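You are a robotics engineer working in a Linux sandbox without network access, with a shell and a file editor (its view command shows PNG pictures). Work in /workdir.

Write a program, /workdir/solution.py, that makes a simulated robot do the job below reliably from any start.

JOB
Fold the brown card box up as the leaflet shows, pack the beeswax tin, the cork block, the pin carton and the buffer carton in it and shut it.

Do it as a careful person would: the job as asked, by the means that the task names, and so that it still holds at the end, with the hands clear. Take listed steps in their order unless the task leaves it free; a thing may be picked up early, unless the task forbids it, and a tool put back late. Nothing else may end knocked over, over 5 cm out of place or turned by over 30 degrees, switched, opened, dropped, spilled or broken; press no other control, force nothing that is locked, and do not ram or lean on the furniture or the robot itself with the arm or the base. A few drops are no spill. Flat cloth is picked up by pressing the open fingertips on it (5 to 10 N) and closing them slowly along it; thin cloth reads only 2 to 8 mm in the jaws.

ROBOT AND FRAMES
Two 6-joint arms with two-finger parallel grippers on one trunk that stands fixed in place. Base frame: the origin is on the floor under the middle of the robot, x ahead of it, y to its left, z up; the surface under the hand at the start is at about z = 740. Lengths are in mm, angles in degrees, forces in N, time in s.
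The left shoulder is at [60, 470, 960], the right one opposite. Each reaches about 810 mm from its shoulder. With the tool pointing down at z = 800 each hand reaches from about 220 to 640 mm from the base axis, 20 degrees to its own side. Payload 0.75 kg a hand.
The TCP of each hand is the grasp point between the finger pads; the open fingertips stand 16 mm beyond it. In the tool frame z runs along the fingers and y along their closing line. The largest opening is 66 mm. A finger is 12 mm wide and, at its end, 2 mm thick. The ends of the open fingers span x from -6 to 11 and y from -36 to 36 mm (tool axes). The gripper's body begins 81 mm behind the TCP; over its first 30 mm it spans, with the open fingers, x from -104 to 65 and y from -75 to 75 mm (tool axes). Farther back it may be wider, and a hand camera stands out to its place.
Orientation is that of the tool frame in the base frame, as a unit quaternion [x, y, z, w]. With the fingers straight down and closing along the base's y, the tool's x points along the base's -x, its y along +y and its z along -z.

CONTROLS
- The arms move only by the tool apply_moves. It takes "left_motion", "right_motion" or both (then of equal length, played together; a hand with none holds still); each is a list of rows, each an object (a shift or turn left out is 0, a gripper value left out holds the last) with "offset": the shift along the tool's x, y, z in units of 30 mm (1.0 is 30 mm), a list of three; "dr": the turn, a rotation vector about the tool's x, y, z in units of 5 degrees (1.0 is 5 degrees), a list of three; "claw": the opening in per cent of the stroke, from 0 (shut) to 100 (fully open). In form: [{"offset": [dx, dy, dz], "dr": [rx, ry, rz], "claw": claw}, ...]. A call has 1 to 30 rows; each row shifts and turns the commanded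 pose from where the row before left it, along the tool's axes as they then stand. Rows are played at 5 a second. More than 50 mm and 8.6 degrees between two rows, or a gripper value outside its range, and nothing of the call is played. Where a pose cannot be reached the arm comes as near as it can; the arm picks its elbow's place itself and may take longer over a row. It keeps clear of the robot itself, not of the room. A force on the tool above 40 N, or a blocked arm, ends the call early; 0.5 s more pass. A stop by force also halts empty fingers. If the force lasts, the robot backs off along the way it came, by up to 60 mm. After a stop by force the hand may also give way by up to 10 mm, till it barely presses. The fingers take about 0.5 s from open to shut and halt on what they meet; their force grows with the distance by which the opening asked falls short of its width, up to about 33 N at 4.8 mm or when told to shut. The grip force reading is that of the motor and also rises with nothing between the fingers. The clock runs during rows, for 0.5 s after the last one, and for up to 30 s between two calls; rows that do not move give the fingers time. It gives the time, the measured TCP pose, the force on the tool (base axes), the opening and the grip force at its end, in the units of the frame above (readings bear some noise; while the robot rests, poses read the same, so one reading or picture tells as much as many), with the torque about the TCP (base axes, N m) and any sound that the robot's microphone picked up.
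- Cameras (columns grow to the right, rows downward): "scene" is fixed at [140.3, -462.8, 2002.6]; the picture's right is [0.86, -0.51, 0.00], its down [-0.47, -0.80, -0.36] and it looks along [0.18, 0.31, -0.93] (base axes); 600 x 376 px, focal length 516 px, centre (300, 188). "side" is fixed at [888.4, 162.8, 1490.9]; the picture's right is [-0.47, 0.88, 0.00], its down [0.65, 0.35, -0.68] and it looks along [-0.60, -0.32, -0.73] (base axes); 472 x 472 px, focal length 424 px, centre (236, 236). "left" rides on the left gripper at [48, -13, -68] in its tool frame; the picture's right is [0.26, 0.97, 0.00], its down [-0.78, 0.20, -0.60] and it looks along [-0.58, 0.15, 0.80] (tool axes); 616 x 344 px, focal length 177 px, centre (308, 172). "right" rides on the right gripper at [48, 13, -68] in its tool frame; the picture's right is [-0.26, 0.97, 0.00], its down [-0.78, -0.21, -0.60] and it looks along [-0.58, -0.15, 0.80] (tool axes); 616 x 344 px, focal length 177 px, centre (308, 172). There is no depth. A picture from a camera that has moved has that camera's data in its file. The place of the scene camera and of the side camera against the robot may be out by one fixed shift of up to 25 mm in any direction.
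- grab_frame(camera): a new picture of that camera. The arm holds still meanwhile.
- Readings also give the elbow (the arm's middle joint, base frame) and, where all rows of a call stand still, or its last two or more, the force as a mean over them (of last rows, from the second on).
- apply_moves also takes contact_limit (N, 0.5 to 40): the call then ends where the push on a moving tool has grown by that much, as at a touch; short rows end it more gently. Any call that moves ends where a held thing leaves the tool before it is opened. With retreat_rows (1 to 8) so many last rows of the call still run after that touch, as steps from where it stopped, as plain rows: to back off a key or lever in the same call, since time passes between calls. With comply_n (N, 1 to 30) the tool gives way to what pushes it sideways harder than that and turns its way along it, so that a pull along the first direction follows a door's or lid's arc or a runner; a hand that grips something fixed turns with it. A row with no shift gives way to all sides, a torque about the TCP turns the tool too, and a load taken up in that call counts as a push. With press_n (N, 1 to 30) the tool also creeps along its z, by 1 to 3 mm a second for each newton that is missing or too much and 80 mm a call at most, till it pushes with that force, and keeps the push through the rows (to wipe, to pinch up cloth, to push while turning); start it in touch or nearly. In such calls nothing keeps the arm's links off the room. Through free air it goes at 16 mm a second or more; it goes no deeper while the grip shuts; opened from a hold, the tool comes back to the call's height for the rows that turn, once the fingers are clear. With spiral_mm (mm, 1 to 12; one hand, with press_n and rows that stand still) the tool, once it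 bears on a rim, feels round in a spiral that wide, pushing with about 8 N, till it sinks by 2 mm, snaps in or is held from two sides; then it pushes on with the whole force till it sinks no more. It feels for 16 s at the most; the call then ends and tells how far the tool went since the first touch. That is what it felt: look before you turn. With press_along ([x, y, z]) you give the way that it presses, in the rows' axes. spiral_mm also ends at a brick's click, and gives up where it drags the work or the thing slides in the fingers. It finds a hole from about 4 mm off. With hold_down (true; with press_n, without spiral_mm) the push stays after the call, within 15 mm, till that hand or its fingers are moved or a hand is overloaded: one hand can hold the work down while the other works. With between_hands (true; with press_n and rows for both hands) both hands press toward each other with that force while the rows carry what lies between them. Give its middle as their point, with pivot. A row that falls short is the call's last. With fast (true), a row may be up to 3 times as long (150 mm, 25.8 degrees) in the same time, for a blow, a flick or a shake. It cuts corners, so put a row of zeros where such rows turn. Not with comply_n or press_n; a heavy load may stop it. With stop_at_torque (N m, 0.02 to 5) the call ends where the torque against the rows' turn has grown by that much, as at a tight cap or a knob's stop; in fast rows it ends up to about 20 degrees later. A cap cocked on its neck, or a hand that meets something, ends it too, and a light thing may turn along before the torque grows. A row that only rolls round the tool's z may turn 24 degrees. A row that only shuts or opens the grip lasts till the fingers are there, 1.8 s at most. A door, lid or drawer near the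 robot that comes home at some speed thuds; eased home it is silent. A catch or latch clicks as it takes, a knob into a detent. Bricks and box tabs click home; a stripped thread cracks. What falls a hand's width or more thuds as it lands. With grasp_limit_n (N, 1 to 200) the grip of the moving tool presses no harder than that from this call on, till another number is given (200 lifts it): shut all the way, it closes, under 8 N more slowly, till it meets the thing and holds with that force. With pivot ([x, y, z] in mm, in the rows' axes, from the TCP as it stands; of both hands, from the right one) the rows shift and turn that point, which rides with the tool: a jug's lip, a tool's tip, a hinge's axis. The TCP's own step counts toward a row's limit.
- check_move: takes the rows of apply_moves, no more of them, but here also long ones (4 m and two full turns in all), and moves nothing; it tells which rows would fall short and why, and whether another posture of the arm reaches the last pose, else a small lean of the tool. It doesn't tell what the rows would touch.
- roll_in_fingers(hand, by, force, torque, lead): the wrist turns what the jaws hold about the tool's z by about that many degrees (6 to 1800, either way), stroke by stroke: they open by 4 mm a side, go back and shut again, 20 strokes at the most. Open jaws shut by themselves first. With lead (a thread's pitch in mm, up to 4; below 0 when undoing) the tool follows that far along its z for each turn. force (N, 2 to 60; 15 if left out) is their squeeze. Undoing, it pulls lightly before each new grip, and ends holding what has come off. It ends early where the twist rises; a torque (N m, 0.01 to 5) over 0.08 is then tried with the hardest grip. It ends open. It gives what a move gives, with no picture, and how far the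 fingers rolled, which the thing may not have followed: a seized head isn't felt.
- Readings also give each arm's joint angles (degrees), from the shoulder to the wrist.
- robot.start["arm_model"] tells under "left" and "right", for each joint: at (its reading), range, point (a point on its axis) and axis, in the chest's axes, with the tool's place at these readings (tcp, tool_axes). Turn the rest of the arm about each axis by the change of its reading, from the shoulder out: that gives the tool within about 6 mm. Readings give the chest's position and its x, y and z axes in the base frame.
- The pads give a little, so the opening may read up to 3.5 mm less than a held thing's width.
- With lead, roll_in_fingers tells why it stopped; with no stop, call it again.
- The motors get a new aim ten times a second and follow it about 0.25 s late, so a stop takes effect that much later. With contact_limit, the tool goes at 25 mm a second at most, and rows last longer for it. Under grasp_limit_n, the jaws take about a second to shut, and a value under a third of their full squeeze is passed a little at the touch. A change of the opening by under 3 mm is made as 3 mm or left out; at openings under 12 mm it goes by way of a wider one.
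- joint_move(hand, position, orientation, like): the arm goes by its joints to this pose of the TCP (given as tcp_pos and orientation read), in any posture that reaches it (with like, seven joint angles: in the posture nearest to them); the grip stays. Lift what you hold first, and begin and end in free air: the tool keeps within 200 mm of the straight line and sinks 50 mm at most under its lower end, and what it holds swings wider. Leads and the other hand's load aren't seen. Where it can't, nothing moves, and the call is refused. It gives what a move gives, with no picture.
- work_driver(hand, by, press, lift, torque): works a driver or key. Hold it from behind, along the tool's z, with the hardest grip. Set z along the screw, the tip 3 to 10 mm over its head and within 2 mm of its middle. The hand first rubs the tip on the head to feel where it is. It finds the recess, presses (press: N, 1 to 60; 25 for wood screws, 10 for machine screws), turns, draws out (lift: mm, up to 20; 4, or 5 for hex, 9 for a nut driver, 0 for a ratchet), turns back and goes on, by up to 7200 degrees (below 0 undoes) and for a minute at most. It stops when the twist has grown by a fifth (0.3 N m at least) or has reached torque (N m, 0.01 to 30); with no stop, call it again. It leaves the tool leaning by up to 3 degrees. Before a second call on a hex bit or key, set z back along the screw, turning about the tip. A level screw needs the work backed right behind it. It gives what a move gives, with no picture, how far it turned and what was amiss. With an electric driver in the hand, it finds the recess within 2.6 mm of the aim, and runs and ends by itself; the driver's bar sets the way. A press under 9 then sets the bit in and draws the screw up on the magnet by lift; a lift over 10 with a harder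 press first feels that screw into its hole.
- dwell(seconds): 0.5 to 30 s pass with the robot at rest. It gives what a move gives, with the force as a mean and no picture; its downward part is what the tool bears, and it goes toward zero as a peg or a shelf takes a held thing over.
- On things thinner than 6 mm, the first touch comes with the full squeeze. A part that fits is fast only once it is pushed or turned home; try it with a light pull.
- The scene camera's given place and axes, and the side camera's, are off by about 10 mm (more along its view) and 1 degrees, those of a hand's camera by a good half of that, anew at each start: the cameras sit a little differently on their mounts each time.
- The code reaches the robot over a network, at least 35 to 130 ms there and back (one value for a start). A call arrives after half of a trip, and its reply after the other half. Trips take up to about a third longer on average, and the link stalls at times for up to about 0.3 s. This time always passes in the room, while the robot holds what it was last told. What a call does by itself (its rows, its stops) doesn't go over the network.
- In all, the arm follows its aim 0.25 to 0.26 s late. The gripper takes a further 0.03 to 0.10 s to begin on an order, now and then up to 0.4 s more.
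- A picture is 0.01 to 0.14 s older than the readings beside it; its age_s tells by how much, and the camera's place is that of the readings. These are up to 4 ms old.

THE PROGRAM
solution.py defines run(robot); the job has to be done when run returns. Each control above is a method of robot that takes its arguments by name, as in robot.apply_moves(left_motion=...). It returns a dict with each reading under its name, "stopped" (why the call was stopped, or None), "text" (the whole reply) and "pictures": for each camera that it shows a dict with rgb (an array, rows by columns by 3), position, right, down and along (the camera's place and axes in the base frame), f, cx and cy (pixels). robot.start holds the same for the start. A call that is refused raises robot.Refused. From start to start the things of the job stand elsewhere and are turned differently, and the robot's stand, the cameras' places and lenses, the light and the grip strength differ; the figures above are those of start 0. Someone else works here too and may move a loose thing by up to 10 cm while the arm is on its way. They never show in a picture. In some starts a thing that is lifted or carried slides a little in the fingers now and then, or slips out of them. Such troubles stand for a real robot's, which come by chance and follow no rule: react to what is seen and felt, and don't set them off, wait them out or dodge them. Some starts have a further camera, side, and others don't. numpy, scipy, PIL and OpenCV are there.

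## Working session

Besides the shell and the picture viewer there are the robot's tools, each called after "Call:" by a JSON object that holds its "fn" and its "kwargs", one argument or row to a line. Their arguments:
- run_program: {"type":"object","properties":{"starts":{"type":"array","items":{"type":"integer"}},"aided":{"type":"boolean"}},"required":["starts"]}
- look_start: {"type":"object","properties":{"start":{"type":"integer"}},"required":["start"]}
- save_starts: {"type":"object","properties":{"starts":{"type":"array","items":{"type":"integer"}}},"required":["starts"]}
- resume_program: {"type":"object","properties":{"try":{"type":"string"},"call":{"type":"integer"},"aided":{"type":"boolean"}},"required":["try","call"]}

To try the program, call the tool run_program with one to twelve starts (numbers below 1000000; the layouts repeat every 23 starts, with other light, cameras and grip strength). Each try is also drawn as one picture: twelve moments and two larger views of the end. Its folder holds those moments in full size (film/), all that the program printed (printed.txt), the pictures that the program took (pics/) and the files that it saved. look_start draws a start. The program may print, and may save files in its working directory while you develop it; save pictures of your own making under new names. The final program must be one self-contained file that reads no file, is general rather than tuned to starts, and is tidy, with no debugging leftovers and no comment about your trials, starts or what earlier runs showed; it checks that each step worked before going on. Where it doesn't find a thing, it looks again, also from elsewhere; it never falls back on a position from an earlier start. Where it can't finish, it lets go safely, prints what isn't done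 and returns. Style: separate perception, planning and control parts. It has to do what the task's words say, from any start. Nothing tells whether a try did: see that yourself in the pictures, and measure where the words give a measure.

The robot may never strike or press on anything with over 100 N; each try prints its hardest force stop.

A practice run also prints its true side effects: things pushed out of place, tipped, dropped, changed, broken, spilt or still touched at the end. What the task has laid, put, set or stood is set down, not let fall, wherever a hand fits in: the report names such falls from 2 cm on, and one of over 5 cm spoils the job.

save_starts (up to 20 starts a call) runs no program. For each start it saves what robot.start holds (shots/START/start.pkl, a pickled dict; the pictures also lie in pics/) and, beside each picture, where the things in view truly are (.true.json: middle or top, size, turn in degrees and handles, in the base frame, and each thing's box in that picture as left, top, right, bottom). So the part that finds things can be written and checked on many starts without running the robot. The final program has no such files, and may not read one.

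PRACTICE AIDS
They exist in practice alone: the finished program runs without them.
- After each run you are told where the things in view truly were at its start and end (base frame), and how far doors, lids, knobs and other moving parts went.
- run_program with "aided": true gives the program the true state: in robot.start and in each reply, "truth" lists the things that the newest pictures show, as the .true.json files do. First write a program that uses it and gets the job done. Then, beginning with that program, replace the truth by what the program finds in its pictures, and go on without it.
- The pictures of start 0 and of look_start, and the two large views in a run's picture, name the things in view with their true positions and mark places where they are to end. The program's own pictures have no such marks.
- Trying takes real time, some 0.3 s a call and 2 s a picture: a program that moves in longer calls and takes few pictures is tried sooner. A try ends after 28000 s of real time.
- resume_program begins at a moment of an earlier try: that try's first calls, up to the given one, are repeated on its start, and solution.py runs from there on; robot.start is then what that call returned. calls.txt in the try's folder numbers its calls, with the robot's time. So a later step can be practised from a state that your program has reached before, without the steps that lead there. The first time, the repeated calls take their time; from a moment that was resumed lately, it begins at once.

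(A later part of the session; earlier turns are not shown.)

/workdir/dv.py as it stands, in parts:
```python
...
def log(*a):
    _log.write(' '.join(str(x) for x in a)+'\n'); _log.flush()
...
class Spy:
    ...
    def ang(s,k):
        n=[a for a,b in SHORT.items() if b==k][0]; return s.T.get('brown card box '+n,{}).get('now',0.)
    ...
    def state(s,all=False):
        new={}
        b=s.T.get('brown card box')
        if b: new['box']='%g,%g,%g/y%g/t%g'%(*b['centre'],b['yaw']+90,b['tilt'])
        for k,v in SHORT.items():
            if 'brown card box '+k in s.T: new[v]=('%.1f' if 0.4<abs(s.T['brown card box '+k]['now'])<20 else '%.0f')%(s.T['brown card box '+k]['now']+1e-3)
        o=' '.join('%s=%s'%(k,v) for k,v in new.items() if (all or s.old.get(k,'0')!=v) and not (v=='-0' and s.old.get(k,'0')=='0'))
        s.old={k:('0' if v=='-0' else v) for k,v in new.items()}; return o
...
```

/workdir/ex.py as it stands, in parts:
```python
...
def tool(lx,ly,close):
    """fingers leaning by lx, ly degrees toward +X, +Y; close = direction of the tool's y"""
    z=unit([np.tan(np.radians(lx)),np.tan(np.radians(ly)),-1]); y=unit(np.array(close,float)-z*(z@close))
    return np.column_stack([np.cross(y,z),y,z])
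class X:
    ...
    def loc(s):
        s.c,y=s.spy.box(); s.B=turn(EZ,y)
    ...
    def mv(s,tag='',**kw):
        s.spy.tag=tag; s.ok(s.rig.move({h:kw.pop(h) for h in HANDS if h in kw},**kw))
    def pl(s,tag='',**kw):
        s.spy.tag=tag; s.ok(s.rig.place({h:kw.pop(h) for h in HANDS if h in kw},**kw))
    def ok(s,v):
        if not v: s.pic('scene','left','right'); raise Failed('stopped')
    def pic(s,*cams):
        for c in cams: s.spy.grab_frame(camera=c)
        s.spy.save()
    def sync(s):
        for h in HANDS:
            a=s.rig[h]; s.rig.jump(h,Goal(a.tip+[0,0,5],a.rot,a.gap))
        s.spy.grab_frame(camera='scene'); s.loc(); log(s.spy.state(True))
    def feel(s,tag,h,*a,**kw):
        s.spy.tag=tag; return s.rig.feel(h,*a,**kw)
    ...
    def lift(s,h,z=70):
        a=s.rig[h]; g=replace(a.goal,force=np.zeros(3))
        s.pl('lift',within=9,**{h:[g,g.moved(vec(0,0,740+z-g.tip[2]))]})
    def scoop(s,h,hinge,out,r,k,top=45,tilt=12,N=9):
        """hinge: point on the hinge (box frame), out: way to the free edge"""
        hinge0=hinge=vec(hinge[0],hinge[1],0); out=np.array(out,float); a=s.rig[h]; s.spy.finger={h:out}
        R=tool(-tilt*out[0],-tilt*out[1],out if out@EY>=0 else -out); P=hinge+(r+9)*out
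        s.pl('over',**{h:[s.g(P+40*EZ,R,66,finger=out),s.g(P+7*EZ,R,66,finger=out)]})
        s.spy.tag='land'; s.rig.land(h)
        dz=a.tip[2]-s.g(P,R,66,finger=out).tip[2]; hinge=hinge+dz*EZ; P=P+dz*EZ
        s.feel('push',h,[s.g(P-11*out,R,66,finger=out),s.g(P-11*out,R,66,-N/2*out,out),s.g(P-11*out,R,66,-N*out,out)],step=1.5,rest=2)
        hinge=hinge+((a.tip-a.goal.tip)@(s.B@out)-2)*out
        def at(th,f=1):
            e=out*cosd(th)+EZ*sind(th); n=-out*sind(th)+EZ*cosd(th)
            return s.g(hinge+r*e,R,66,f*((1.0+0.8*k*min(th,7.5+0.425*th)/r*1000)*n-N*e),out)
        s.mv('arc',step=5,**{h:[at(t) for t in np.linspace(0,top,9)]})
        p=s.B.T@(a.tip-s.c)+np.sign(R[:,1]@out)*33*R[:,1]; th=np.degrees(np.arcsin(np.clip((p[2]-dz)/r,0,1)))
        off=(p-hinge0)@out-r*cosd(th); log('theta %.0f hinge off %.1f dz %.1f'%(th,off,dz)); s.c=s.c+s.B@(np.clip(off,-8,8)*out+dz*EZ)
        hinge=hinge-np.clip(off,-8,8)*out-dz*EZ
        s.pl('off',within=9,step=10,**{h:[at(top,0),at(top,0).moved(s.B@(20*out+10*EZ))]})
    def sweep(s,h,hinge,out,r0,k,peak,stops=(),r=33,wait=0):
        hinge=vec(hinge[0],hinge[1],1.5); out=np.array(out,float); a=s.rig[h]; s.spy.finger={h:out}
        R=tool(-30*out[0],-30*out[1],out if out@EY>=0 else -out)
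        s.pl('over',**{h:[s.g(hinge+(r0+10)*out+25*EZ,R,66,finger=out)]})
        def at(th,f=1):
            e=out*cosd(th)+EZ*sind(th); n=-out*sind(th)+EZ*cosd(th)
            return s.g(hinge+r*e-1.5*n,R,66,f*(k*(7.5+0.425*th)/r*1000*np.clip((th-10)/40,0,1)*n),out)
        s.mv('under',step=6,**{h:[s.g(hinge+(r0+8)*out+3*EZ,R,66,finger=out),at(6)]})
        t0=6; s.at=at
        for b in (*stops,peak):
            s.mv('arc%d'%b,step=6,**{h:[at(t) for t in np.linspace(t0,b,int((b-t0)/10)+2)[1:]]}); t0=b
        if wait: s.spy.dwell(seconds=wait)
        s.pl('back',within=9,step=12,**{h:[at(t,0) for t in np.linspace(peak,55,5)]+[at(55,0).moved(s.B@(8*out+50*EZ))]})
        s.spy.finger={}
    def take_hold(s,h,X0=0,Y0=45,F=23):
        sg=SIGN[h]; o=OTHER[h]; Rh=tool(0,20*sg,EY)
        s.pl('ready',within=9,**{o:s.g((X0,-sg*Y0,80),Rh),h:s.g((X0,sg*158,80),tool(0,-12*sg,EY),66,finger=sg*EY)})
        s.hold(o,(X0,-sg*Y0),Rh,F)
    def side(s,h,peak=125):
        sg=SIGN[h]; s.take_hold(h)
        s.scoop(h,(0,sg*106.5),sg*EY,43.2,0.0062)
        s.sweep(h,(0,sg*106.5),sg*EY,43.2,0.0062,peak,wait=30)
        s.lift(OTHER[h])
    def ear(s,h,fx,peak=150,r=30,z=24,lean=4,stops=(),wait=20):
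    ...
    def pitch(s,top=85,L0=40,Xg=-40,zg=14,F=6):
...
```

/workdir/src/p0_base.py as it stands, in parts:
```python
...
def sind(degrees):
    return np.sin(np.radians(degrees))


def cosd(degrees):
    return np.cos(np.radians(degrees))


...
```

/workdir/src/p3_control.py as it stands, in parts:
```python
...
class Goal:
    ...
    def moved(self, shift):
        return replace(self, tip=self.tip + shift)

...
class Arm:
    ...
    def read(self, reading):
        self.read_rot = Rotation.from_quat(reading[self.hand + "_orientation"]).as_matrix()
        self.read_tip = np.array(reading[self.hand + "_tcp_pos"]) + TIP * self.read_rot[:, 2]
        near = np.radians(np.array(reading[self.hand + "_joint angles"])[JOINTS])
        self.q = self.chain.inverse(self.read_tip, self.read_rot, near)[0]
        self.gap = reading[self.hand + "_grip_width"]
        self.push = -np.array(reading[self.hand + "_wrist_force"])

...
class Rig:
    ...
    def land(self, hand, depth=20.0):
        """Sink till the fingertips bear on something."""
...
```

Call:
{"fn": "run_program", "kwargs": {
  "starts": [18],
  "aided": true
}}

```text
start 18: the program ran to its end; ended at 105 s after 63 calls; force stops 0; side effects: none; picture: runs/022_start18/film.png
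truly, at the start (base frame, mm): brown card box middle [319.0, -54.0, 741.0], turned -85.0 degrees; beeswax tin middle [325.0, 183.0, 758.0], turned 134.0 degrees; brown card box inside top [321.0, -54.0, 743.0], turned -85.0 degrees; cork block middle [385.0, 240.0, 758.0], turned 142.0 degrees; pin carton middle [312.0, -390.0, 758.0], turned 54.0 degrees; buffer carton middle [384.0, -433.0, 758.0], turned 65.0 degrees; brown card box left side middle [308.0, 74.0, 741.0], turned to 0.0 degrees (shut 90.0, open 0.0); brown card box left back ear middle [391.0, 80.0, 741.0], turned to 0.0 degrees (shut 90.0, open 0.0); brown card box left front ear middle [223.0, 67.0, 741.0], turned to -0.0 degrees (shut 90.0, open 0.0); finish goods board middle [360.0, 216.0, 744.0], turned 134.0 degrees; brown card box right side middle [330.0, -182.0, 741.0], turned to 0.0 degrees (shut 90.0, open 0.0); brown card box left lid wing middle [473.0, 77.0, 741.0], turned to 0.0 degrees (shut 90.0, open 0.0); brown card box back wall middle [402.0, -47.0, 741.0], turned to -0.0 degrees (shut 90.0, open 0.0); brown card box right back ear middle [412.0, -174.0, 741.0], turned to 0.0 degrees (shut 90.0, open 0.0); brown card box right front ear middle [245.0, -188.0, 741.0], turned to -0.0 degrees (shut 90.0, open 0.0); brown card box front wall middle [236.0, -61.0, 741.0], turned to -0.0 degrees (shut 90.0, open 0.0)
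truly, at the end (base frame, mm): brown card box middle [324.0, -52.0, 741.0], turned -85.0 degrees; beeswax tin middle [325.0, 183.0, 758.0], turned 134.0 degrees; brown card box inside top [326.0, -52.0, 743.0], turned -85.0 degrees; cork block middle [385.0, 240.0, 758.0], turned 142.0 degrees; pin carton middle [312.0, -390.0, 758.0], turned 54.0 degrees; buffer carton middle [384.0, -433.0, 758.0], turned 65.0 degrees; brown card box left side middle [315.0, 71.0, 755.0], turned to 37.2 degrees (shut 90.0, open 0.0); brown card box right side middle [334.0, -176.0, 755.0], turned to 37.7 degrees (shut 90.0, open 0.0); brown card box left front ear middle [229.0, 64.0, 754.0], turned to 0.0 degrees (shut 90.0, open 0.0); brown card box left back ear middle [397.0, 77.0, 754.0], turned to 0.1 degrees (shut 90.0, open 0.0); brown card box front wall middle [241.0, -59.0, 742.0], turned to 0.0 degrees (shut 90.0, open 0.0); brown card box back wall middle [407.0, -46.0, 742.0], turned to 0.0 degrees (shut 90.0, open 0.0); brown card box right front ear middle [249.0, -182.0, 755.0], turned to -0.0 degrees (shut 90.0, open 0.0); brown card box right back ear middle [417.0, -169.0, 755.0], turned to 0.0 degrees (shut 90.0, open 0.0); brown card box wall top middle [217.0, -61.0, 742.0], turned to -0.0 degrees (shut 90.0, open 0.0); finish goods board middle [360.0, 216.0, 744.0], turned 134.0 degrees
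truly, parts that move: brown card box left side turns from 90 (shut) to 0 (open) degrees: 0 at the start, 0 to 79.9 on the way, 37.2 at the end; brown card box left back ear turns from 90 (shut) to 0 (open) degrees: 0 at the start, 0 to 0.1 on the way, 0.1 at the end; brown card box left front ear turns from 90 (shut) to 0 (open) degrees: -0 at the start, -0 to -0 on the way, 0 at the end; brown card box right side turns from 90 (shut) to 0 (open) degrees: 0 at the start, 0 to 77.8 on the way, 37.7 at the end; brown card box left lid wing turns from 90 (shut) to 0 (open) degrees: 0 at the start, 0 to 0 on the way, 0 at the end; brown card box back wall turns from 90 (shut) to 0 (open) degrees: -0 at the start, -0 to 0.1 on the way, 0 at the end; brown card box right back ear turns from 90 (shut) to 0 (open) degrees: 0 at the start, 0 to 0 on the way, 0 at the end; brown card box right front ear turns from 90 (shut) to 0 (open) degrees: -0 at the start, -0 to -0 on the way, -0 at the end
```

```bash
cd /workdir; ./L
```

```text
box=319,-54,741/y5/t0 LS=0 RS=0 LFE=0 RFE=0 LBE=0 RBE=0 FW=0 BW=0 LW=0
right 10 4 landed z-0.3 y157.7 w65.9 g0.0 P4,-6
   shut z1.0 y148.3 w30.6 g2.7 P6,-2
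   shut z0.9 y148.3 w30.6 g2.7 P6,-1
   0 e0.0 z0.9 y148.2 w30.6 g2.9 P5,-1
   4 e1.0 z8.8 y134.6 w20.5 g0.0 P-0,3
   8 e1.0 z13.4 y126.4 w6.8 g0.0 P0,2
   12 e1.0 z18.6 y120.7 w0.0 g0.3 P0,2
   16 e1.0 z21.6 y119.0 w0.0 g0.6 P0,3
   20 e1.0 z25.2 y117.0 w0.0 g0.2 P-1,3

right 10 7 landed z-0.5 y155.4 w65.9 g0.1 P3,-10
   shut z-0.3 y147.8 w28.4 g4.2 P9,-10
   shut z-0.7 y147.5 w27.0 g4.6 P11,-10
   8 e5.6 z4.3 y147.0 w25.2 g4.0 P9,5
   16 e11.1 z9.9 y145.3 w24.8 g3.9 P7,6
   45 e42.2 z39.5 y112.8 w10.4 g1.5 P3,2

box=321,-53,741/y6/t0 LS=0 RS=38 LFE=0 RFE=0 LBE=0 RBE=0 FW=0 WT=0 IW=0 BW=0 LW=0
left 10 4 landed z-1.0 y158.7 w65.9 g0.2 P3,-5
   shut z-1.0 y152.9 w43.6 g2.3 P5,-4
   shut z-1.0 y152.9 w43.6 g2.2 P7,-5
   0 e0.5 z-0.6 y152.5 w40.3 g3.1 P7,0
   4 e2.8 z1.8 y152.5 w37.1 g3.1 P5,4
   8 e5.2 z3.6 y152.5 w37.4 g3.8 P8,4
   12 e6.9 z5.7 y152.1 w37.8 g5.3 P10,5
   16 e11.1 z9.6 y151.4 w37.8 g5.2 P9,6
   20 e1.1 z25.7 y128.3 w24.1 g0.0 P-0,3

left 10 7 landed z-0.9 y155.3 w65.9 g1.0 P6,-9
   shut z-1.2 y152.6 w48.6 g4.1 P11,-14
   shut z-1.3 y152.6 w48.6 g4.1 P10,-13
   8 e3.3 z0.6 y152.3 w45.4 g5.3 P9,3
   16 e9.7 z7.3 y151.5 w45.4 g5.7 P9,5
   45 e42.5 z38.7 y117.3 w25.6 g0.0 P2,5

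box=324,-52,741/y5/t0 LS=37 RS=38 LFE=0 RFE=0 LBE=0 RBE=0 FW=0 WT=0 IW=0 BW=0 LW=0
```

```bash
cd /workdir; python - <<'E'
s=open('ex.py').read()
a=s.index("    def scoop("); b=s.index("    def sweep(")
s=s[:a]+'''    def scoop(s,h,hinge,out,r,k,top=40,tilt=10,G=8):
        hinge=vec(hinge[0],hinge[1],0); out=np.array(out,float); a=s.rig[h]; s.spy.finger={h:out}
        R=tool(-tilt*out[0],-tilt*out[1],out if out@EY>=0 and out@EX==0 else -out if out@EX==0 else EX*SIGN[h]); P=hinge+(r+7)*out
        s.pl('over',**{h:[s.g(P+40*EZ,R,66,finger=out),s.g(P+7*EZ,R,66,finger=out)]})
        s.spy.tag='land'; s.rig.land(h)
        g0=replace(a.goal,gap=0,force=s.B@(-4*out-2*EZ)); s.mv('shut',**{h:[g0]},rest=5,grasp_limit_n=G)
        def at(th):
            e=out*cosd(th)+EZ*sind(th); n=-out*sind(th)+EZ*cosd(th)
            return replace(g0.moved(s.B@(r*(e-out))),force=s.B@((1.0+0.8*k*min(th,7.5+0.425*th)/r*1000)*n-4*e))
        s.mv('arc',step=5,**{h:[at(t) for t in np.linspace(0,top,8)[1:]]})
        g=replace(a.goal,gap=66,force=np.zeros(3))
        s.pl('off',within=9,step=10,grasp_limit_n=200,**{h:[g,g.moved(s.B@(10*out+10*EZ))]})
'''+s[b:]
open('ex.py','w').write(s)
E
cat > solution.py <<'E'
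import sys; sys.path.insert(0,'/workdir')
from ex import *
def run(robot):
    x=X(robot); x.sync()
    for h in HANDS:
        x.side(h); x.pic('scene'); x.loc(); x.ok(x.spy.ang(h[0].upper()+'S')>60)
    for h in ('right','left'):
        x.take_hold(h,20); x.ear(h,-1,104); x.lift(OTHER[h]); x.pic('scene'); x.loc()
    x.pitch(); x.pic('scene','left','right','side')
E
```

```text
(no output)
```

Call:
{"fn": "run_program", "kwargs": {
  "starts": [18],
  "aided": true
}}

```text
start 18: the program crashed; ended at 62 s after 24 calls; force stops 0; side effects: none; picture: runs/023_start18/film.png
truly, at the start (base frame, mm): brown card box middle [319.0, -54.0, 741.0], turned -85.0 degrees; beeswax tin middle [325.0, 183.0, 758.0], turned 134.0 degrees; brown card box inside top [321.0, -54.0, 743.0], turned -85.0 degrees; cork block middle [385.0, 240.0, 758.0], turned 142.0 degrees; pin carton middle [312.0, -390.0, 758.0], turned 54.0 degrees; buffer carton middle [384.0, -433.0, 758.0], turned 65.0 degrees; brown card box left side middle [308.0, 74.0, 741.0], turned to 0.0 degrees (shut 90.0, open 0.0); brown card box left back ear middle [391.0, 80.0, 741.0], turned to 0.0 degrees (shut 90.0, open 0.0); brown card box left front ear middle [223.0, 67.0, 741.0], turned to -0.0 degrees (shut 90.0, open 0.0); finish goods board middle [360.0, 216.0, 744.0], turned 134.0 degrees; brown card box right side middle [330.0, -182.0, 741.0], turned to 0.0 degrees (shut 90.0, open 0.0); brown card box left lid wing middle [473.0, 77.0, 741.0], turned to 0.0 degrees (shut 90.0, open 0.0); brown card box back wall middle [402.0, -47.0, 741.0], turned to -0.0 degrees (shut 90.0, open 0.0); brown card box right back ear middle [412.0, -174.0, 741.0], turned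 to 0.0 degrees (shut 90.0, open 0.0); brown card box right front ear middle [245.0, -188.0, 741.0], turned to -0.0 degrees (shut 90.0, open 0.0); brown card box front wall middle [236.0, -61.0, 741.0], turned to -0.0 degrees (shut 90.0, open 0.0)
truly, at the end (base frame, mm): brown card box middle [320.0, -54.0, 741.0], turned -85.0 degrees; beeswax tin middle [325.0, 183.0, 758.0], turned 134.0 degrees; brown card box inside top [322.0, -54.0, 743.0], turned -85.0 degrees; cork block middle [385.0, 240.0, 758.0], turned 142.0 degrees; pin carton middle [312.0, -390.0, 758.0], turned 54.0 degrees; buffer carton middle [384.0, -433.0, 758.0], turned 65.0 degrees; brown card box left side middle [310.0, 74.0, 742.0], turned to 0.1 degrees (shut 90.0, open 0.0); brown card box right side middle [330.0, -182.0, 742.0], turned to 0.1 degrees (shut 90.0, open 0.0); brown card box front wall middle [237.0, -61.0, 742.0], turned to 0.0 degrees (shut 90.0, open 0.0); brown card box back wall middle [403.0, -48.0, 742.0], turned to 0.0 degrees (shut 90.0, open 0.0); brown card box left back ear middle [392.0, 80.0, 742.0], turned to 0.1 degrees (shut 90.0, open 0.0); brown card box left front ear middle [224.0, 66.0, 742.0], turned to 0.0 degrees (shut 90.0, open 0.0); brown card box right front ear middle [245.0, -189.0, 742.0], turned to 0.0 degrees (shut 90.0, open 0.0); brown card box right back ear middle [413.0, -175.0, 742.0], turned to 0.1 degrees (shut 90.0, open 0.0); brown card box wall top middle [212.0, -63.0, 742.0], turned to -0.0 degrees (shut 90.0, open 0.0); brown card box inner wall middle [188.0, -65.0, 742.0], turned to -0.0 degrees (shut 90.0, open 0.0)
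truly, parts that move: brown card box left side turns from 90 (shut) to 0 (open) degrees: 0 at the start, 0 to 0.1 on the way, 0.1 at the end; brown card box left back ear turns from 90 (shut) to 0 (open) degrees: 0 at the start, 0 to 0.1 on the way, 0.1 at the end; brown card box left front ear turns from 90 (shut) to 0 (open) degrees: -0 at the start, -0 to -0 on the way, 0 at the end; brown card box right side turns from 90 (shut) to 0 (open) degrees: 0 at the start, 0 to 0.1 on the way, 0.1 at the end; brown card box left lid wing turns from 90 (shut) to 0 (open) degrees: 0 at the start, 0 to 0 on the way, 0 at the end; brown card box back wall turns from 90 (shut) to 0 (open) degrees: -0 at the start, -0 to 0.1 on the way, 0 at the end; brown card box right back ear turns from 90 (shut) to 0 (open) degrees: 0 at the start, 0 to 0.1 on the way, 0.1 at the end; brown card box right front ear turns from 90 (shut) to 0 (open) degrees: -0 at the start, -0 to -0 on the way, 0 at the end
Traceback (most recent call last):
  File "solution.py", line 6, in run
    x.side(h); x.pic('scene'); x.loc(); x.ok(x.spy.ang(h[0].upper()+'S')>60)
                                        ~~~~^^^^^^^^^^^^^^^^^^^^^^^^^^^^^^^^
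  File "/workdir/ex.py", line 21, in ok
    if not v: s.pic('scene','left','right'); raise Failed('stopped')
                                             ^^^^^^^^^^^^^^^^^^^^^^^
p0_base.Failed: stopped
```

```bash
cd /workdir; ./L | tail -n +10 | grep -v -E "hold|touch|over|ready|lift|land|press"
```

```text
#11  L(-2.5,160.2,-0.8) e(-2.4,3.5,-0.0) P(3,-4,-6)   |  
#12 shut L(-2.1,152.6,-0.7) e(-2.5,3.1,-1.2) P(2,-10,-3) w49  | box=319,-54,741/y5/t0 
#13 arc L(-3.7,117.7,38.7) e(-3.9,-11.0,9.3) P(-0,-0,3) w28  |  
#14 off L(0.3,159.0,40.4) e(0.1,1.4,3.6) P(-2,2,2)   |  
#16 under L(0.4,140.9,5.0) e(0.4,0.4,1.5) P(2,-3,-1)   |  
#17 arc125 L(-13.4,82.8,28.6) e(-13.9,-6.9,-0.7) P(3,-2,-1)   |  
#18   | box=319,-55,741/y5/t0 
#19 back L(-1.8,137.1,77.0) e(-1.8,0.4,-0.9) P(-0,1,2)   |  
#21  pic scene |  
#22  pic scene |  
#23  pic left |  
#24  pic right |  
```

```bash
cd /workdir; cat > solution.py <<'E'
import sys; sys.path.insert(0,'/workdir')
from ex import *
def trial(s,h,tilt,G,Fz,step,X0):
    sg=SIGN[h]; out=sg*EY; r=43.2; k=0.0062; nm=h[0].upper()+'S'
    hinge=vec(X0,sg*106.5,0); a=s.rig[h]; s.loc(); t0=s.spy.ang(nm)
    R=tool(0,-tilt*sg,EY); P=hinge+(r+7)*out
    s.pl('over',grasp_limit_n=200,**{h:[s.g(P+20*EZ,R,66,finger=out),s.g(P+7*EZ,R,66,finger=out)]})
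    s.rig.land(h)
    ft=lambda: s.B.T@(a.tip-s.c)+sg*a.gap/2*s.B.T@a.rot[:,1]
    st=lambda: '[z%.1f y%.1f w%.0f g%.1f P%.0f,%.0f]'%(ft()[2],sg*ft()[1],a.gap,s.rig.reading[h+'_grasp_force'],-sg*(s.B.T@a.push)[1],a.push[2])
    o='%s t%d G%d F%d v%g a%.1f z%.1f,%.0f '%(h[0],tilt,G,Fz,step,t0,ft()[2],a.push[2])
    g0=replace(a.goal,gap=0,force=-Fz*EZ); s.mv('shut',**{h:[g0]},rest=6,grasp_limit_n=G); o+=st(); z0=ft()[2]
    def at(th):
        e=out*cosd(th)+EZ*sind(th); n=-out*sind(th)+EZ*cosd(th)
        return replace(g0.moved(s.B@(r*(e-out))),force=s.B@((1.0+0.8*k*min(th,7.5+0.425*th)/r*1000)*n))
    s.mv('arc',step=step,**{h:[at(0),at(15)]}); t=s.spy.ang(nm)
    log(o,st(),'ang %.1f slip %.1f'%(t,ft()[2]-z0-r*(sind(t)-sind(t0))))
    g=replace(a.goal,gap=66,force=np.zeros(3)); s.mv('off',step=10,**{h:[g,g.moved(s.B@(10*out+10*EZ))]})
def run(robot):
    x=X(robot); x.spy.quiet=True; x.sync()
    V=[(10,7,0,4),(10,7,8,4),(10,5,8,4),(10,10,8,4),(10,7,8,1.5),(7,7,8,4),(16,7,8,4),(10,7,14,4),(10,10,0,4)]
    for h in ('right','left'):
        for i,v in enumerate(V):
            if i%3==0:
                if i: x.lift(OTHER[h]); x.loc()
                x.take_hold(h)
            trial(x,h,*v,0)
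        x.lift(h); x.lift(OTHER[h]); x.pic('scene'); x.loc(); log(x.spy.state(True)[:40])
E
```

```text
(no output)
```

Call:
{"fn": "run_program", "kwargs": {
  "starts": [18],
  "aided": true
}}

```text
start 18: the program ran to its end; ended at 241 s after 147 calls; force stops 0; side effects: none; picture: runs/024_start18/film.png
truly, at the start (base frame, mm): brown card box middle [319.0, -54.0, 741.0], turned -85.0 degrees; beeswax tin middle [325.0, 183.0, 758.0], turned 134.0 degrees; brown card box inside top [321.0, -54.0, 743.0], turned -85.0 degrees; cork block middle [385.0, 240.0, 758.0], turned 142.0 degrees; pin carton middle [312.0, -390.0, 758.0], turned 54.0 degrees; buffer carton middle [384.0, -433.0, 758.0], turned 65.0 degrees; brown card box left side middle [308.0, 74.0, 741.0], turned to 0.0 degrees (shut 90.0, open 0.0); brown card box left back ear middle [391.0, 80.0, 741.0], turned to 0.0 degrees (shut 90.0, open 0.0); brown card box left front ear middle [223.0, 67.0, 741.0], turned to -0.0 degrees (shut 90.0, open 0.0); finish goods board middle [360.0, 216.0, 744.0], turned 134.0 degrees; brown card box right side middle [330.0, -182.0, 741.0], turned to 0.0 degrees (shut 90.0, open 0.0); brown card box left lid wing middle [473.0, 77.0, 741.0], turned to 0.0 degrees (shut 90.0, open 0.0); brown card box back wall middle [402.0, -47.0, 741.0], turned to -0.0 degrees (shut 90.0, open 0.0); brown card box right back ear middle [412.0, -174.0, 741.0], turned to 0.0 degrees (shut 90.0, open 0.0); brown card box right front ear middle [245.0, -188.0, 741.0], turned to -0.0 degrees (shut 90.0, open 0.0); brown card box front wall middle [236.0, -61.0, 741.0], turned to -0.0 degrees (shut 90.0, open 0.0)
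truly, at the end (base frame, mm): brown card box middle [334.0, -57.0, 741.0], turned -87.0 degrees; beeswax tin middle [325.0, 183.0, 758.0], turned 134.0 degrees; brown card box inside top [336.0, -57.0, 743.0], turned -87.0 degrees; cork block middle [385.0, 240.0, 758.0], turned 142.0 degrees; pin carton middle [312.0, -390.0, 758.0], turned 54.0 degrees; buffer carton middle [384.0, -433.0, 758.0], turned 65.0 degrees; brown card box left side middle [326.0, 71.0, 742.0], turned to 0.4 degrees (shut 90.0, open 0.0); brown card box right side middle [342.0, -185.0, 743.0], turned to 4.1 degrees (shut 90.0, open 0.0); brown card box left front ear middle [241.0, 66.0, 742.0], turned to 0.0 degrees (shut 90.0, open 0.0); brown card box left back ear middle [409.0, 76.0, 742.0], turned to 0.1 degrees (shut 90.0, open 0.0); brown card box front wall middle [251.0, -62.0, 742.0], turned to 0.0 degrees (shut 90.0, open 0.0); brown card box back wall middle [417.0, -52.0, 742.0], turned to 0.0 degrees (shut 90.0, open 0.0); brown card box right front ear middle [256.0, -190.0, 743.0], turned to 0.0 degrees (shut 90.0, open 0.0); brown card box right back ear middle [424.0, -180.0, 743.0], turned to 0.1 degrees (shut 90.0, open 0.0); brown card box wall top middle [226.0, -63.0, 742.0], turned to -0.0 degrees (shut 90.0, open 0.0); brown card box inner wall middle [202.0, -65.0, 742.0], turned to -0.0 degrees (shut 90.0, open 0.0)
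truly, parts that move: brown card box left side turns from 90 (shut) to 0 (open) degrees: 0 at the start, 0 to 12.6 on the way, 0.4 at the end; brown card box left back ear turns from 90 (shut) to 0 (open) degrees: 0 at the start, 0 to 0.1 on the way, 0.1 at the end; brown card box left front ear turns from 90 (shut) to 0 (open) degrees: -0 at the start, -0 to -0 on the way, 0 at the end; brown card box right side turns from 90 (shut) to 0 (open) degrees: 0 at the start, 0 to 19.1 on the way, 4.1 at the end; brown card box left lid wing turns from 90 (shut) to 0 (open) degrees: 0 at the start, 0 to 0 on the way, 0 at the end; brown card box back wall turns from 90 (shut) to 0 (open) degrees: -0 at the start, -0 to 0.1 on the way, 0 at the end; brown card box right back ear turns from 90 (shut) to 0 (open) degrees: 0 at the start, 0 to 0.1 on the way, 0.1 at the end; brown card box right front ear turns from 90 (shut) to 0 (open) degrees: -0 at the start, -0 to -0 on the way, 0 at the end
```

```bash
cd /workdir; ./L
```

```text
box=319,-54,741/y5/t0 LS=0 RS=0 LFE=0 RFE=0 LBE=0 RBE=0 FW=0 BW=0 LW=0
r t10 G7 F0 v4 a0.0 z-0.3,-9 [z-0.3 y146.8 w19 g4.5 P10,-5] [z9.8 y145.1 w18 g4.9 P10,6] ang 13.4 slip 0.0
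r t10 G7 F8 v4 a0.0 z-0.6,-10 [z-0.7 y154.2 w41 g3.7 P10,-21] [z9.2 y147.3 w30 g4.5 P10,5] ang 11.9 slip 1.0
r t10 G5 F8 v4 a0.0 z-0.6,-8 [z-0.8 y153.9 w37 g3.0 P8,-14] [z18.3 y129.7 w20 g0.2 P0,2] ang 0.0 slip 19.1
r t10 G10 F8 v4 a0.0 z-0.5,-11 [z-0.6 y157.0 w39 g3.3 P10,-24] [z8.6 y147.3 w25 g4.5 P9,5] ang 11.3 slip 0.7
r t10 G7 F8 v1.5 a0.0 z-0.6,-9 [z-0.7 y155.9 w42 g3.7 P10,-23] [z18.8 y123.7 w10 g0.1 P-0,3] ang 0.1 slip 19.4
r t7 G7 F8 v4 a0.1 z-0.7,-8 [z-1.0 y156.3 w44 g3.0 P9,-20] [z8.2 y147.7 w34 g4.8 P8,4] ang 10.5 slip 1.3
r t16 G7 F8 v4 a0.0 z-0.3,-7 [z-0.4 y151.0 w36 g0.9 P4,-5] [z13.8 y147.5 w24 g4.8 P9,4] ang 19.1 slip 0.1
r t10 G7 F14 v4 a3.0 z-0.3,-6 [z-0.9 y155.3 w32 g4.0 P10,-25] [z10.9 y146.2 w24 g5.4 P10,3] ang 17.5 slip 1.1
r t10 G10 F0 v4 a3.7 z-0.5,-10 [z-0.6 y148.4 w22 g8.9 P13,-12] [z10.4 y145.9 w14 g6.5 P13,3] ang 18.5 slip 0.1
box=326,-56,741/y7/t0 LS=0 RS=4.0 LFE=0 
l t10 G7 F0 v4 a0.1 z-0.9,-6 [z-1.1 y153.0 w49 g4.5 P10,-14] [z7.8 y152.2 w45 g4.5 P6,4] ang 12.5 slip -0.4
l t10 G7 F8 v4 a0.0 z-0.9,-10 [z-1.3 y153.1 w42 g3.7 P13,-20] [z5.7 y151.1 w40 g4.7 P8,5] ang 10.2 slip -0.7
l t10 G5 F8 v4 a0.0 z-0.9,-7 [z-1.4 y153.3 w45 g4.0 P10,-18] [z7.5 y151.9 w46 g5.1 P8,4] ang 12.1 slip -0.1
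l t10 G10 F8 v4 a0.0 z-1.0,-8 [z-1.3 y153.3 w40 g5.4 P16,-23] [z6.0 y149.5 w30 g6.1 P9,3] ang 10.2 slip -0.4
l t10 G7 F8 v1.5 a0.0 z-0.9,-13 [z-1.2 y155.0 w48 g4.6 P13,-28] [z3.9 y152.3 w44 g4.3 P8,4] ang 7.5 slip -0.6
l t7 G7 F8 v4 a0.3 z-0.5,-12 [z-0.6 y155.4 w53 g4.1 P12,-27] [z3.3 y152.5 w47 g5.3 P7,5] ang 5.7 slip -0.2
l t16 G7 F8 v4 a0.6 z-1.7,-6 [z-2.7 y151.5 w29 g4.2 P10,-11] [z28.9 y123.7 w11 g0.0 P-1,3] ang 0.1 slip 31.9
l t10 G7 F14 v4 a0.1 z-0.9,-9 [z-1.3 y154.4 w40 g4.7 P14,-30] [z7.2 y152.2 w40 g4.8 P9,4] ang 11.8 slip -0.2
l t10 G10 F0 v4 a0.5 z-1.0,-6 [z-1.3 y152.9 w48 g5.7 P12,-9] [z7.6 y151.9 w40 g5.8 P8,4] ang 12.6 slip -0.1
box=334,-57,741/y3/t0 LS=0 RS=4.1 LFE=0 
```

```bash
cd /workdir; python - <<'E'
s=open('ex.py').read()
a=s.index("    def scoop("); b=s.index("    def sweep(")
s=s[:a]+'''    def scoop(s,h,hinge,out,r,k,top=40,tilt=10,G=10):
        hinge=vec(hinge[0],hinge[1],0); out=np.array(out,float); a=s.rig[h]; s.spy.finger={h:out}
        R=tool(-tilt*out[0],-tilt*out[1],EY if out@EX==0 else EX*SIGN[h]); P=hinge+(r+7)*out
        def at(th):
            e=out*cosd(th)+EZ*sind(th); n=-out*sind(th)+EZ*cosd(th)
            return replace(g0.moved(s.B@(r*(e-out))),force=s.B@((1.0+0.8*k*min(th,7.5+0.425*th)/r*1000)*n-2*e))
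        for i in range(4):
            s.loc()
            s.pl('over',**{h:[s.g(P+40*EZ,R,66,finger=out),s.g(P+7*EZ,R,66,finger=out)]})
            s.spy.tag='land'; s.rig.land(h)
            g0=replace(a.goal,gap=0); s.mv('shut',**{h:[g0]},rest=6,grasp_limit_n=G)
            s.mv('arc15',step=4,**{h:[at(0),at(8),at(16)]}); held=s.rig.reading[h+'_grasp_force']>2.5
            if held: s.mv('arc',step=5,**{h:[at(t) for t in np.linspace(16,top,5)[1:]]})
            else: log('SLIPPED')
            g=replace(a.goal,gap=66,force=np.zeros(3))
            s.pl('off',within=9,step=10,grasp_limit_n=200,**{h:[g,g.moved(s.B@(10*out+10*EZ))]})
            if held: return
        s.ok(False)
'''+s[b:]
open('ex.py','w').write(s)
E
cat > solution.py <<'E'
import sys; sys.path.insert(0,'/workdir')
from ex import *
def run(robot):
    x=X(robot); x.sync()
    for h in HANDS:
        x.side(h); x.pic('scene'); x.loc(); x.ok(x.spy.ang(h[0].upper()+'S')>60)
    for h in ('right','left'):
        x.take_hold(h,20); x.ear(h,-1,104); x.lift(OTHER[h]); x.pic('scene'); x.loc()
    x.pitch(); x.pic('scene','left','right','side')
E
```

```text
(no output)
```

Call:
{"fn": "run_program", "kwargs": {
  "starts": [18],
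  "aided": true
}}

```text
start 18: the program crashed; ended at 131 s after 41 calls; force stops 0; side effects: none; picture: runs/025_start18/film.png
truly, at the start (base frame, mm): brown card box middle [319.0, -54.0, 741.0], turned -85.0 degrees; beeswax tin middle [325.0, 183.0, 758.0], turned 134.0 degrees; brown card box inside top [321.0, -54.0, 743.0], turned -85.0 degrees; cork block middle [385.0, 240.0, 758.0], turned 142.0 degrees; pin carton middle [312.0, -390.0, 758.0], turned 54.0 degrees; buffer carton middle [384.0, -433.0, 758.0], turned 65.0 degrees; brown card box left side middle [308.0, 74.0, 741.0], turned to 0.0 degrees (shut 90.0, open 0.0); brown card box left back ear middle [391.0, 80.0, 741.0], turned to 0.0 degrees (shut 90.0, open 0.0); brown card box left front ear middle [223.0, 67.0, 741.0], turned to -0.0 degrees (shut 90.0, open 0.0); finish goods board middle [360.0, 216.0, 744.0], turned 134.0 degrees; brown card box right side middle [330.0, -182.0, 741.0], turned to 0.0 degrees (shut 90.0, open 0.0); brown card box left lid wing middle [473.0, 77.0, 741.0], turned to 0.0 degrees (shut 90.0, open 0.0); brown card box back wall middle [402.0, -47.0, 741.0], turned to -0.0 degrees (shut 90.0, open 0.0); brown card box right back ear middle [412.0, -174.0, 741.0], turned to 0.0 degrees (shut 90.0, open 0.0); brown card box right front ear middle [245.0, -188.0, 741.0], turned to -0.0 degrees (shut 90.0, open 0.0); brown card box front wall middle [236.0, -61.0, 741.0], turned to -0.0 degrees (shut 90.0, open 0.0)
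truly, at the end (base frame, mm): brown card box middle [325.0, -54.0, 741.0], turned -85.0 degrees; beeswax tin middle [325.0, 183.0, 758.0], turned 134.0 degrees; brown card box inside top [327.0, -54.0, 743.0], turned -85.0 degrees; cork block middle [385.0, 240.0, 758.0], turned 142.0 degrees; pin carton middle [312.0, -390.0, 758.0], turned 54.0 degrees; buffer carton middle [384.0, -433.0, 758.0], turned 65.0 degrees; brown card box left side middle [316.0, 58.0, 762.0], turned to 73.7 degrees (shut 90.0, open 0.0); brown card box right side middle [336.0, -182.0, 743.0], turned to 4.2 degrees (shut 90.0, open 0.0); brown card box left front ear middle [231.0, 51.0, 762.0], turned to -0.0 degrees (shut 90.0, open 0.0); brown card box front wall middle [242.0, -61.0, 742.0], turned to 0.1 degrees (shut 90.0, open 0.0); brown card box left back ear middle [398.0, 65.0, 762.0], turned to 0.1 degrees (shut 90.0, open 0.0); brown card box back wall middle [408.0, -47.0, 742.0], turned to 0.1 degrees (shut 90.0, open 0.0); brown card box right front ear middle [251.0, -189.0, 743.0], turned to -0.0 degrees (shut 90.0, open 0.0); brown card box right back ear middle [419.0, -174.0, 743.0], turned to 0.1 degrees (shut 90.0, open 0.0); brown card box wall top middle [218.0, -63.0, 742.0], turned to -0.0 degrees (shut 90.0, open 0.0); brown card box inner wall middle [193.0, -65.0, 742.0], turned to -0.0 degrees (shut 90.0, open 0.0)
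truly, parts that move: brown card box left side turns from 90 (shut) to 0 (open) degrees: 0 at the start, 0 to 124.8 on the way, 73.7 at the end; brown card box left back ear turns from 90 (shut) to 0 (open) degrees: 0 at the start, 0 to 0.1 on the way, 0.1 at the end; brown card box left front ear turns from 90 (shut) to 0 (open) degrees: -0 at the start, -0 to -0 on the way, -0 at the end; brown card box right side turns from 90 (shut) to 0 (open) degrees: 0 at the start, 0 to 13.5 on the way, 4.2 at the end; brown card box left lid wing turns from 90 (shut) to 0 (open) degrees: 0 at the start, 0 to 0 on the way, 0 at the end; brown card box back wall turns from 90 (shut) to 0 (open) degrees: -0 at the start, -0 to 0.3 on the way, 0.1 at the end; brown card box right back ear turns from 90 (shut) to 0 (open) degrees: 0 at the start, 0 to 0.1 on the way, 0.1 at the end; brown card box right front ear turns from 90 (shut) to 0 (open) degrees: -0 at the start, -0 to -0 on the way, -0 at the end
Traceback (most recent call last):
  File "solution.py", line 6, in run
    x.side(h); x.pic('scene'); x.loc(); x.ok(x.spy.ang(h[0].upper()+'S')>60)
                                        ~~~~^^^^^^^^^^^^^^^^^^^^^^^^^^^^^^^^
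  File "/workdir/ex.py", line 21, in ok
    if not v: s.pic('scene','left','right'); raise Failed('stopped')
                                             ^^^^^^^^^^^^^^^^^^^^^^^
p0_base.Failed: stopped
```

```bash
cd /workdir; ./L | tail -n +10 | grep -v -E "hold|touch|over|ready|lift|land|press|pic"
```

```text
#10  L(-0.0,155.8,-0.8) e(-0.1,-0.8,0.1) P(0,0,-5)   |  
#11 shut L(-1.2,153.0,-1.6) e(-0.2,13.7,-4.6) P(6,-18,-17) w28  | box=320,-54,741/y5/t0 
#12 arc15 L(-1.6,152.5,7.5) e(3.5,13.1,-7.6) P(1,-15,3) w26  | box=322,-57,741/y4/t0 LS=12.7 
#13 arc L(-7.2,113.7,42.2) e(-2.5,-11.7,10.7) P(0,-0,2) w13  | box=322,-58,741/y4/t0 LS=30 
#14 off L(-5.5,161.8,38.3) e(-0.2,0.3,1.2) P(-2,4,2)   |  
#16 under L(-4.1,143.7,5.4) e(1.3,0.3,1.8) P(1,-2,-1)   |  
#17 arc125 L(-9.4,87.5,31.1) e(-5.3,-5.1,1.9) P(1,-5,-4)   | LS=121 
#18   | LS=125 
#19 back L(-7.2,139.3,77.4) e(-1.9,0.6,-0.5) P(-1,2,1)   | LS=74 
#28 shut R(0.1,-148.1,-0.4) e(0.3,-15.2,-4.4) P(3,12,-8) w16  | box=324,-57,741/y4/t0 
#29 arc15 R(1.1,-147.1,9.6) e(2.5,-16.1,-6.7) P(1,13,4) w11  | box=325,-55,741/y4/t0 RS=13.5 
#30 arc R(-4.2,-108.6,36.4) e(-0.8,10.4,3.4) P(0,0,4)   | box=325,-53,741/y5/t0 RS=4.6 
#31 off R(-4.6,-160.2,38.0) e(-0.6,1.2,0.7) P(-3,-3,2)   | RS=4.7 
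#33 under R(-1.9,-146.0,3.7) e(2.1,-1.7,0.3) P(3,2,-3)   | RS=3.1 
#34 arc125 R(-15.2,-80.7,27.9) e(-12.8,12.8,-1.3) P(3,2,-1)   | RS=4.2 
#35   |  
#36 back R(-3.8,-138.9,78.1) e(-0.0,0.5,0.5) P(-0,-0,3)   |  
```

```bash
cd /workdir; python - <<'E'
s=open('ex.py').read()
a=s.index("    def scoop("); b=s.index("    def sweep(")
s=s[:a]+'''    def scoop(s,h,hinge,out,r,k,tilt=10,G=10,N=8,tops=(18,32,40)):
        hinge=vec(hinge[0],hinge[1],0); out=np.array(out,float); a=s.rig[h]; s.spy.finger={h:out}
        R=tool(-tilt*out[0],-tilt*out[1],EY if out@EX==0 else EX*SIGN[h]); P=hinge+(r+7)*out
        def at(th):
            e=out*cosd(th)+EZ*sind(th); n=-out*sind(th)+EZ*cosd(th)
            return replace(g0.moved(s.B@(r*(e-out))),force=s.B@((1.0+0.8*k*min(th,7.5+0.425*th)/r*1000)*n-N*e))
        for i in range(4):
            s.loc()
            s.pl('over',**{h:[s.g(P+40*EZ,R,66,finger=out),s.g(P+7*EZ,R,66,finger=out)]})
            s.spy.tag='land'; s.rig.land(h); g=a.goal
            s.feel('push',h,[replace(g,force=-N/2*s.B@out),replace(g,force=-N*s.B@out)],step=1.5,rest=2)
            g0=replace(a.goal,gap=0); s.mv('shut',**{h:[g0]},rest=6,grasp_limit_n=G); t=0
            for top in tops:
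                s.mv('arc%d'%top,step=4,**{h:[at(u) for u in np.linspace(t,top,4)]}); t=top
                held=s.rig.reading[h+'_grasp_force']>2.5 or top>35
                if not held: log('SLIPPED'); break
            g=replace(a.goal,gap=66,force=np.zeros(3))
            s.pl('off',within=9,step=10,grasp_limit_n=200,**{h:[g,g.moved(s.B@(10*out+10*EZ))]})
            if held: return
        s.ok(False)
'''+s[b:]
open('ex.py','w').write(s)
E
```

```text
(no output)
```

Call:
{"fn": "run_program", "kwargs": {
  "starts": [18],
  "aided": true
}}

```text
start 18: the program crashed; ended at 138 s after 46 calls; force stops 0; side effects: none; picture: runs/026_start18/film.png
truly, at the start (base frame, mm): brown card box middle [319.0, -54.0, 741.0], turned -85.0 degrees; beeswax tin middle [325.0, 183.0, 758.0], turned 134.0 degrees; brown card box inside top [321.0, -54.0, 743.0], turned -85.0 degrees; cork block middle [385.0, 240.0, 758.0], turned 142.0 degrees; pin carton middle [312.0, -390.0, 758.0], turned 54.0 degrees; buffer carton middle [384.0, -433.0, 758.0], turned 65.0 degrees; brown card box left side middle [308.0, 74.0, 741.0], turned to 0.0 degrees (shut 90.0, open 0.0); brown card box left back ear middle [391.0, 80.0, 741.0], turned to 0.0 degrees (shut 90.0, open 0.0); brown card box left front ear middle [223.0, 67.0, 741.0], turned to -0.0 degrees (shut 90.0, open 0.0); finish goods board middle [360.0, 216.0, 744.0], turned 134.0 degrees; brown card box right side middle [330.0, -182.0, 741.0], turned to 0.0 degrees (shut 90.0, open 0.0); brown card box left lid wing middle [473.0, 77.0, 741.0], turned to 0.0 degrees (shut 90.0, open 0.0); brown card box back wall middle [402.0, -47.0, 741.0], turned to -0.0 degrees (shut 90.0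, open 0.0); brown card box right back ear middle [412.0, -174.0, 741.0], turned to 0.0 degrees (shut 90.0, open 0.0); brown card box right front ear middle [245.0, -188.0, 741.0], turned to -0.0 degrees (shut 90.0, open 0.0); brown card box front wall middle [236.0, -61.0, 741.0], turned to -0.0 degrees (shut 90.0, open 0.0)
truly, at the end (base frame, mm): brown card box middle [324.0, -56.0, 741.0], turned -85.0 degrees; beeswax tin middle [325.0, 183.0, 758.0], turned 134.0 degrees; brown card box inside top [326.0, -55.0, 743.0], turned -85.0 degrees; cork block middle [385.0, 240.0, 758.0], turned 142.0 degrees; pin carton middle [312.0, -390.0, 758.0], turned 54.0 degrees; buffer carton middle [384.0, -433.0, 758.0], turned 65.0 degrees; brown card box left side middle [314.0, 56.0, 762.0], turned to 74.2 degrees (shut 90.0, open 0.0); brown card box right side middle [335.0, -183.0, 742.0], turned to 0.1 degrees (shut 90.0, open 0.0); brown card box left back ear middle [397.0, 63.0, 762.0], turned to 0.1 degrees (shut 90.0, open 0.0); brown card box left front ear middle [229.0, 49.0, 762.0], turned to 0.0 degrees (shut 90.0, open 0.0); brown card box front wall middle [241.0, -63.0, 742.0], turned to 0.0 degrees (shut 90.0, open 0.0); brown card box back wall middle [407.0, -48.0, 742.0], turned to 0.0 degrees (shut 90.0, open 0.0); brown card box right front ear middle [250.0, -190.0, 742.0], turned to 0.0 degrees (shut 90.0, open 0.0); brown card box right back ear middle [417.0, -176.0, 742.0], turned to 0.1 degrees (shut 90.0, open 0.0); brown card box wall top middle [216.0, -65.0, 742.0], turned to -0.0 degrees (shut 90.0, open 0.0); brown card box inner wall middle [192.0, -67.0, 742.0], turned to -0.0 degrees (shut 90.0, open 0.0)
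truly, parts that move: brown card box left side turns from 90 (shut) to 0 (open) degrees: 0 at the start, 0 to 125.4 on the way, 74.2 at the end; brown card box left back ear turns from 90 (shut) to 0 (open) degrees: 0 at the start, 0 to 0.1 on the way, 0.1 at the end; brown card box left front ear turns from 90 (shut) to 0 (open) degrees: -0 at the start, -0 to -0 on the way, 0 at the end; brown card box right side turns from 90 (shut) to 0 (open) degrees: 0 at the start, 0 to 0.2 on the way, 0.1 at the end; brown card box left lid wing turns from 90 (shut) to 0 (open) degrees: 0 at the start, 0 to 0 on the way, 0 at the end; brown card box back wall turns from 90 (shut) to 0 (open) degrees: -0 at the start, -0 to 0.1 on the way, 0 at the end; brown card box right back ear turns from 90 (shut) to 0 (open) degrees: 0 at the start, 0 to 0.1 on the way, 0.1 at the end; brown card box right front ear turns from 90 (shut) to 0 (open) degrees: -0 at the start, -0 to -0 on the way, 0 at the end
Traceback (most recent call last):
  File "solution.py", line 6, in run
    x.side(h); x.pic('scene'); x.loc(); x.ok(x.spy.ang(h[0].upper()+'S')>60)
                                        ~~~~^^^^^^^^^^^^^^^^^^^^^^^^^^^^^^^^
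  File "/workdir/ex.py", line 21, in ok
    if not v: s.pic('scene','left','right'); raise Failed('stopped')
                                             ^^^^^^^^^^^^^^^^^^^^^^^
p0_base.Failed: stopped
```

```bash
cd /workdir; ./L | tail -n +10 | grep -v -E "hold|touch|over|ready|lift|land|press|pic"
```

```text
#11  L(-2.5,160.2,-0.8) e(-2.4,3.5,-0.0) P(3,-4,-6)   |  
#12 push L(0.1,152.2,1.3) e(-0.3,-5.3,3.1) P(4,-13,-1)   | box=319,-54,741/y5/t0 
#13 shut L(-1.8,151.9,1.1) e(2.2,-3.2,-1.4) P(3,-17,-4) w54  | box=321,-57,741/y4/t0 
#14 arc18 L(-1.5,151.6,7.0) e(2.6,2.3,-10.0) P(0,-13,2) w47  | LS=8.3 
#15 arc32 L(-1.0,150.0,15.6) e(3.1,6.3,-11.5) P(1,-17,1) w42  | box=321,-58,741/y4/t0 LS=20 
#16 arc40 L(-0.6,145.5,23.5) e(3.5,6.1,-8.5) P(3,-19,-5) w41  | LS=33 
#17 off L(-4.6,162.4,33.6) e(-0.3,0.7,-6.3) P(-2,4,4)   | LS=13.1 
#19 under L(-3.7,143.4,3.7) e(0.7,-1.1,0.3) P(1,-2,-1)   |  
#20 arc125 L(-7.5,87.3,29.8) e(-4.6,-6.4,0.7) P(1,-5,-4)   | LS=123 
#21   | LS=125 
#22 back L(-4.7,140.9,76.1) e(-0.5,1.2,-1.6) P(-2,2,2)   | LS=74 
#31 push R(0.4,-148.2,1.3) e(0.2,8.4,2.0) P(3,9,-2)   |  
#32 shut R(-7.1,-122.1,5.5) e(-2.8,19.7,1.1) P(1,1,1) w30  | box=324,-55,741/y5/t0 
#33 arc18 R(-7.5,-107.8,21.9) e(-3.1,17.0,1.1) P(1,-0,3)   |  
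#34 arc32 R(-8.8,-103.5,29.6) e(-4.5,16.9,-0.8) P(-0,1,2)   |  
#35 arc40 R(-8.6,-100.0,33.7) e(-4.4,16.8,-1.5) P(0,0,3)   |  
#36 off R(-5.0,-159.8,35.2) e(0.1,-0.5,-4.4) P(-4,-3,2)   |  
#38 under R(-3.3,-140.6,2.9) e(1.3,1.4,-0.3) P(2,1,-2)   |  
#39 arc125 R(-16.3,-77.3,27.8) e(-13.2,14.1,-1.3) P(2,2,-1)   |  
#40   |  
#41 back R(-5.0,-136.7,78.4) e(-0.3,0.6,0.9) P(0,1,3)   |  
```

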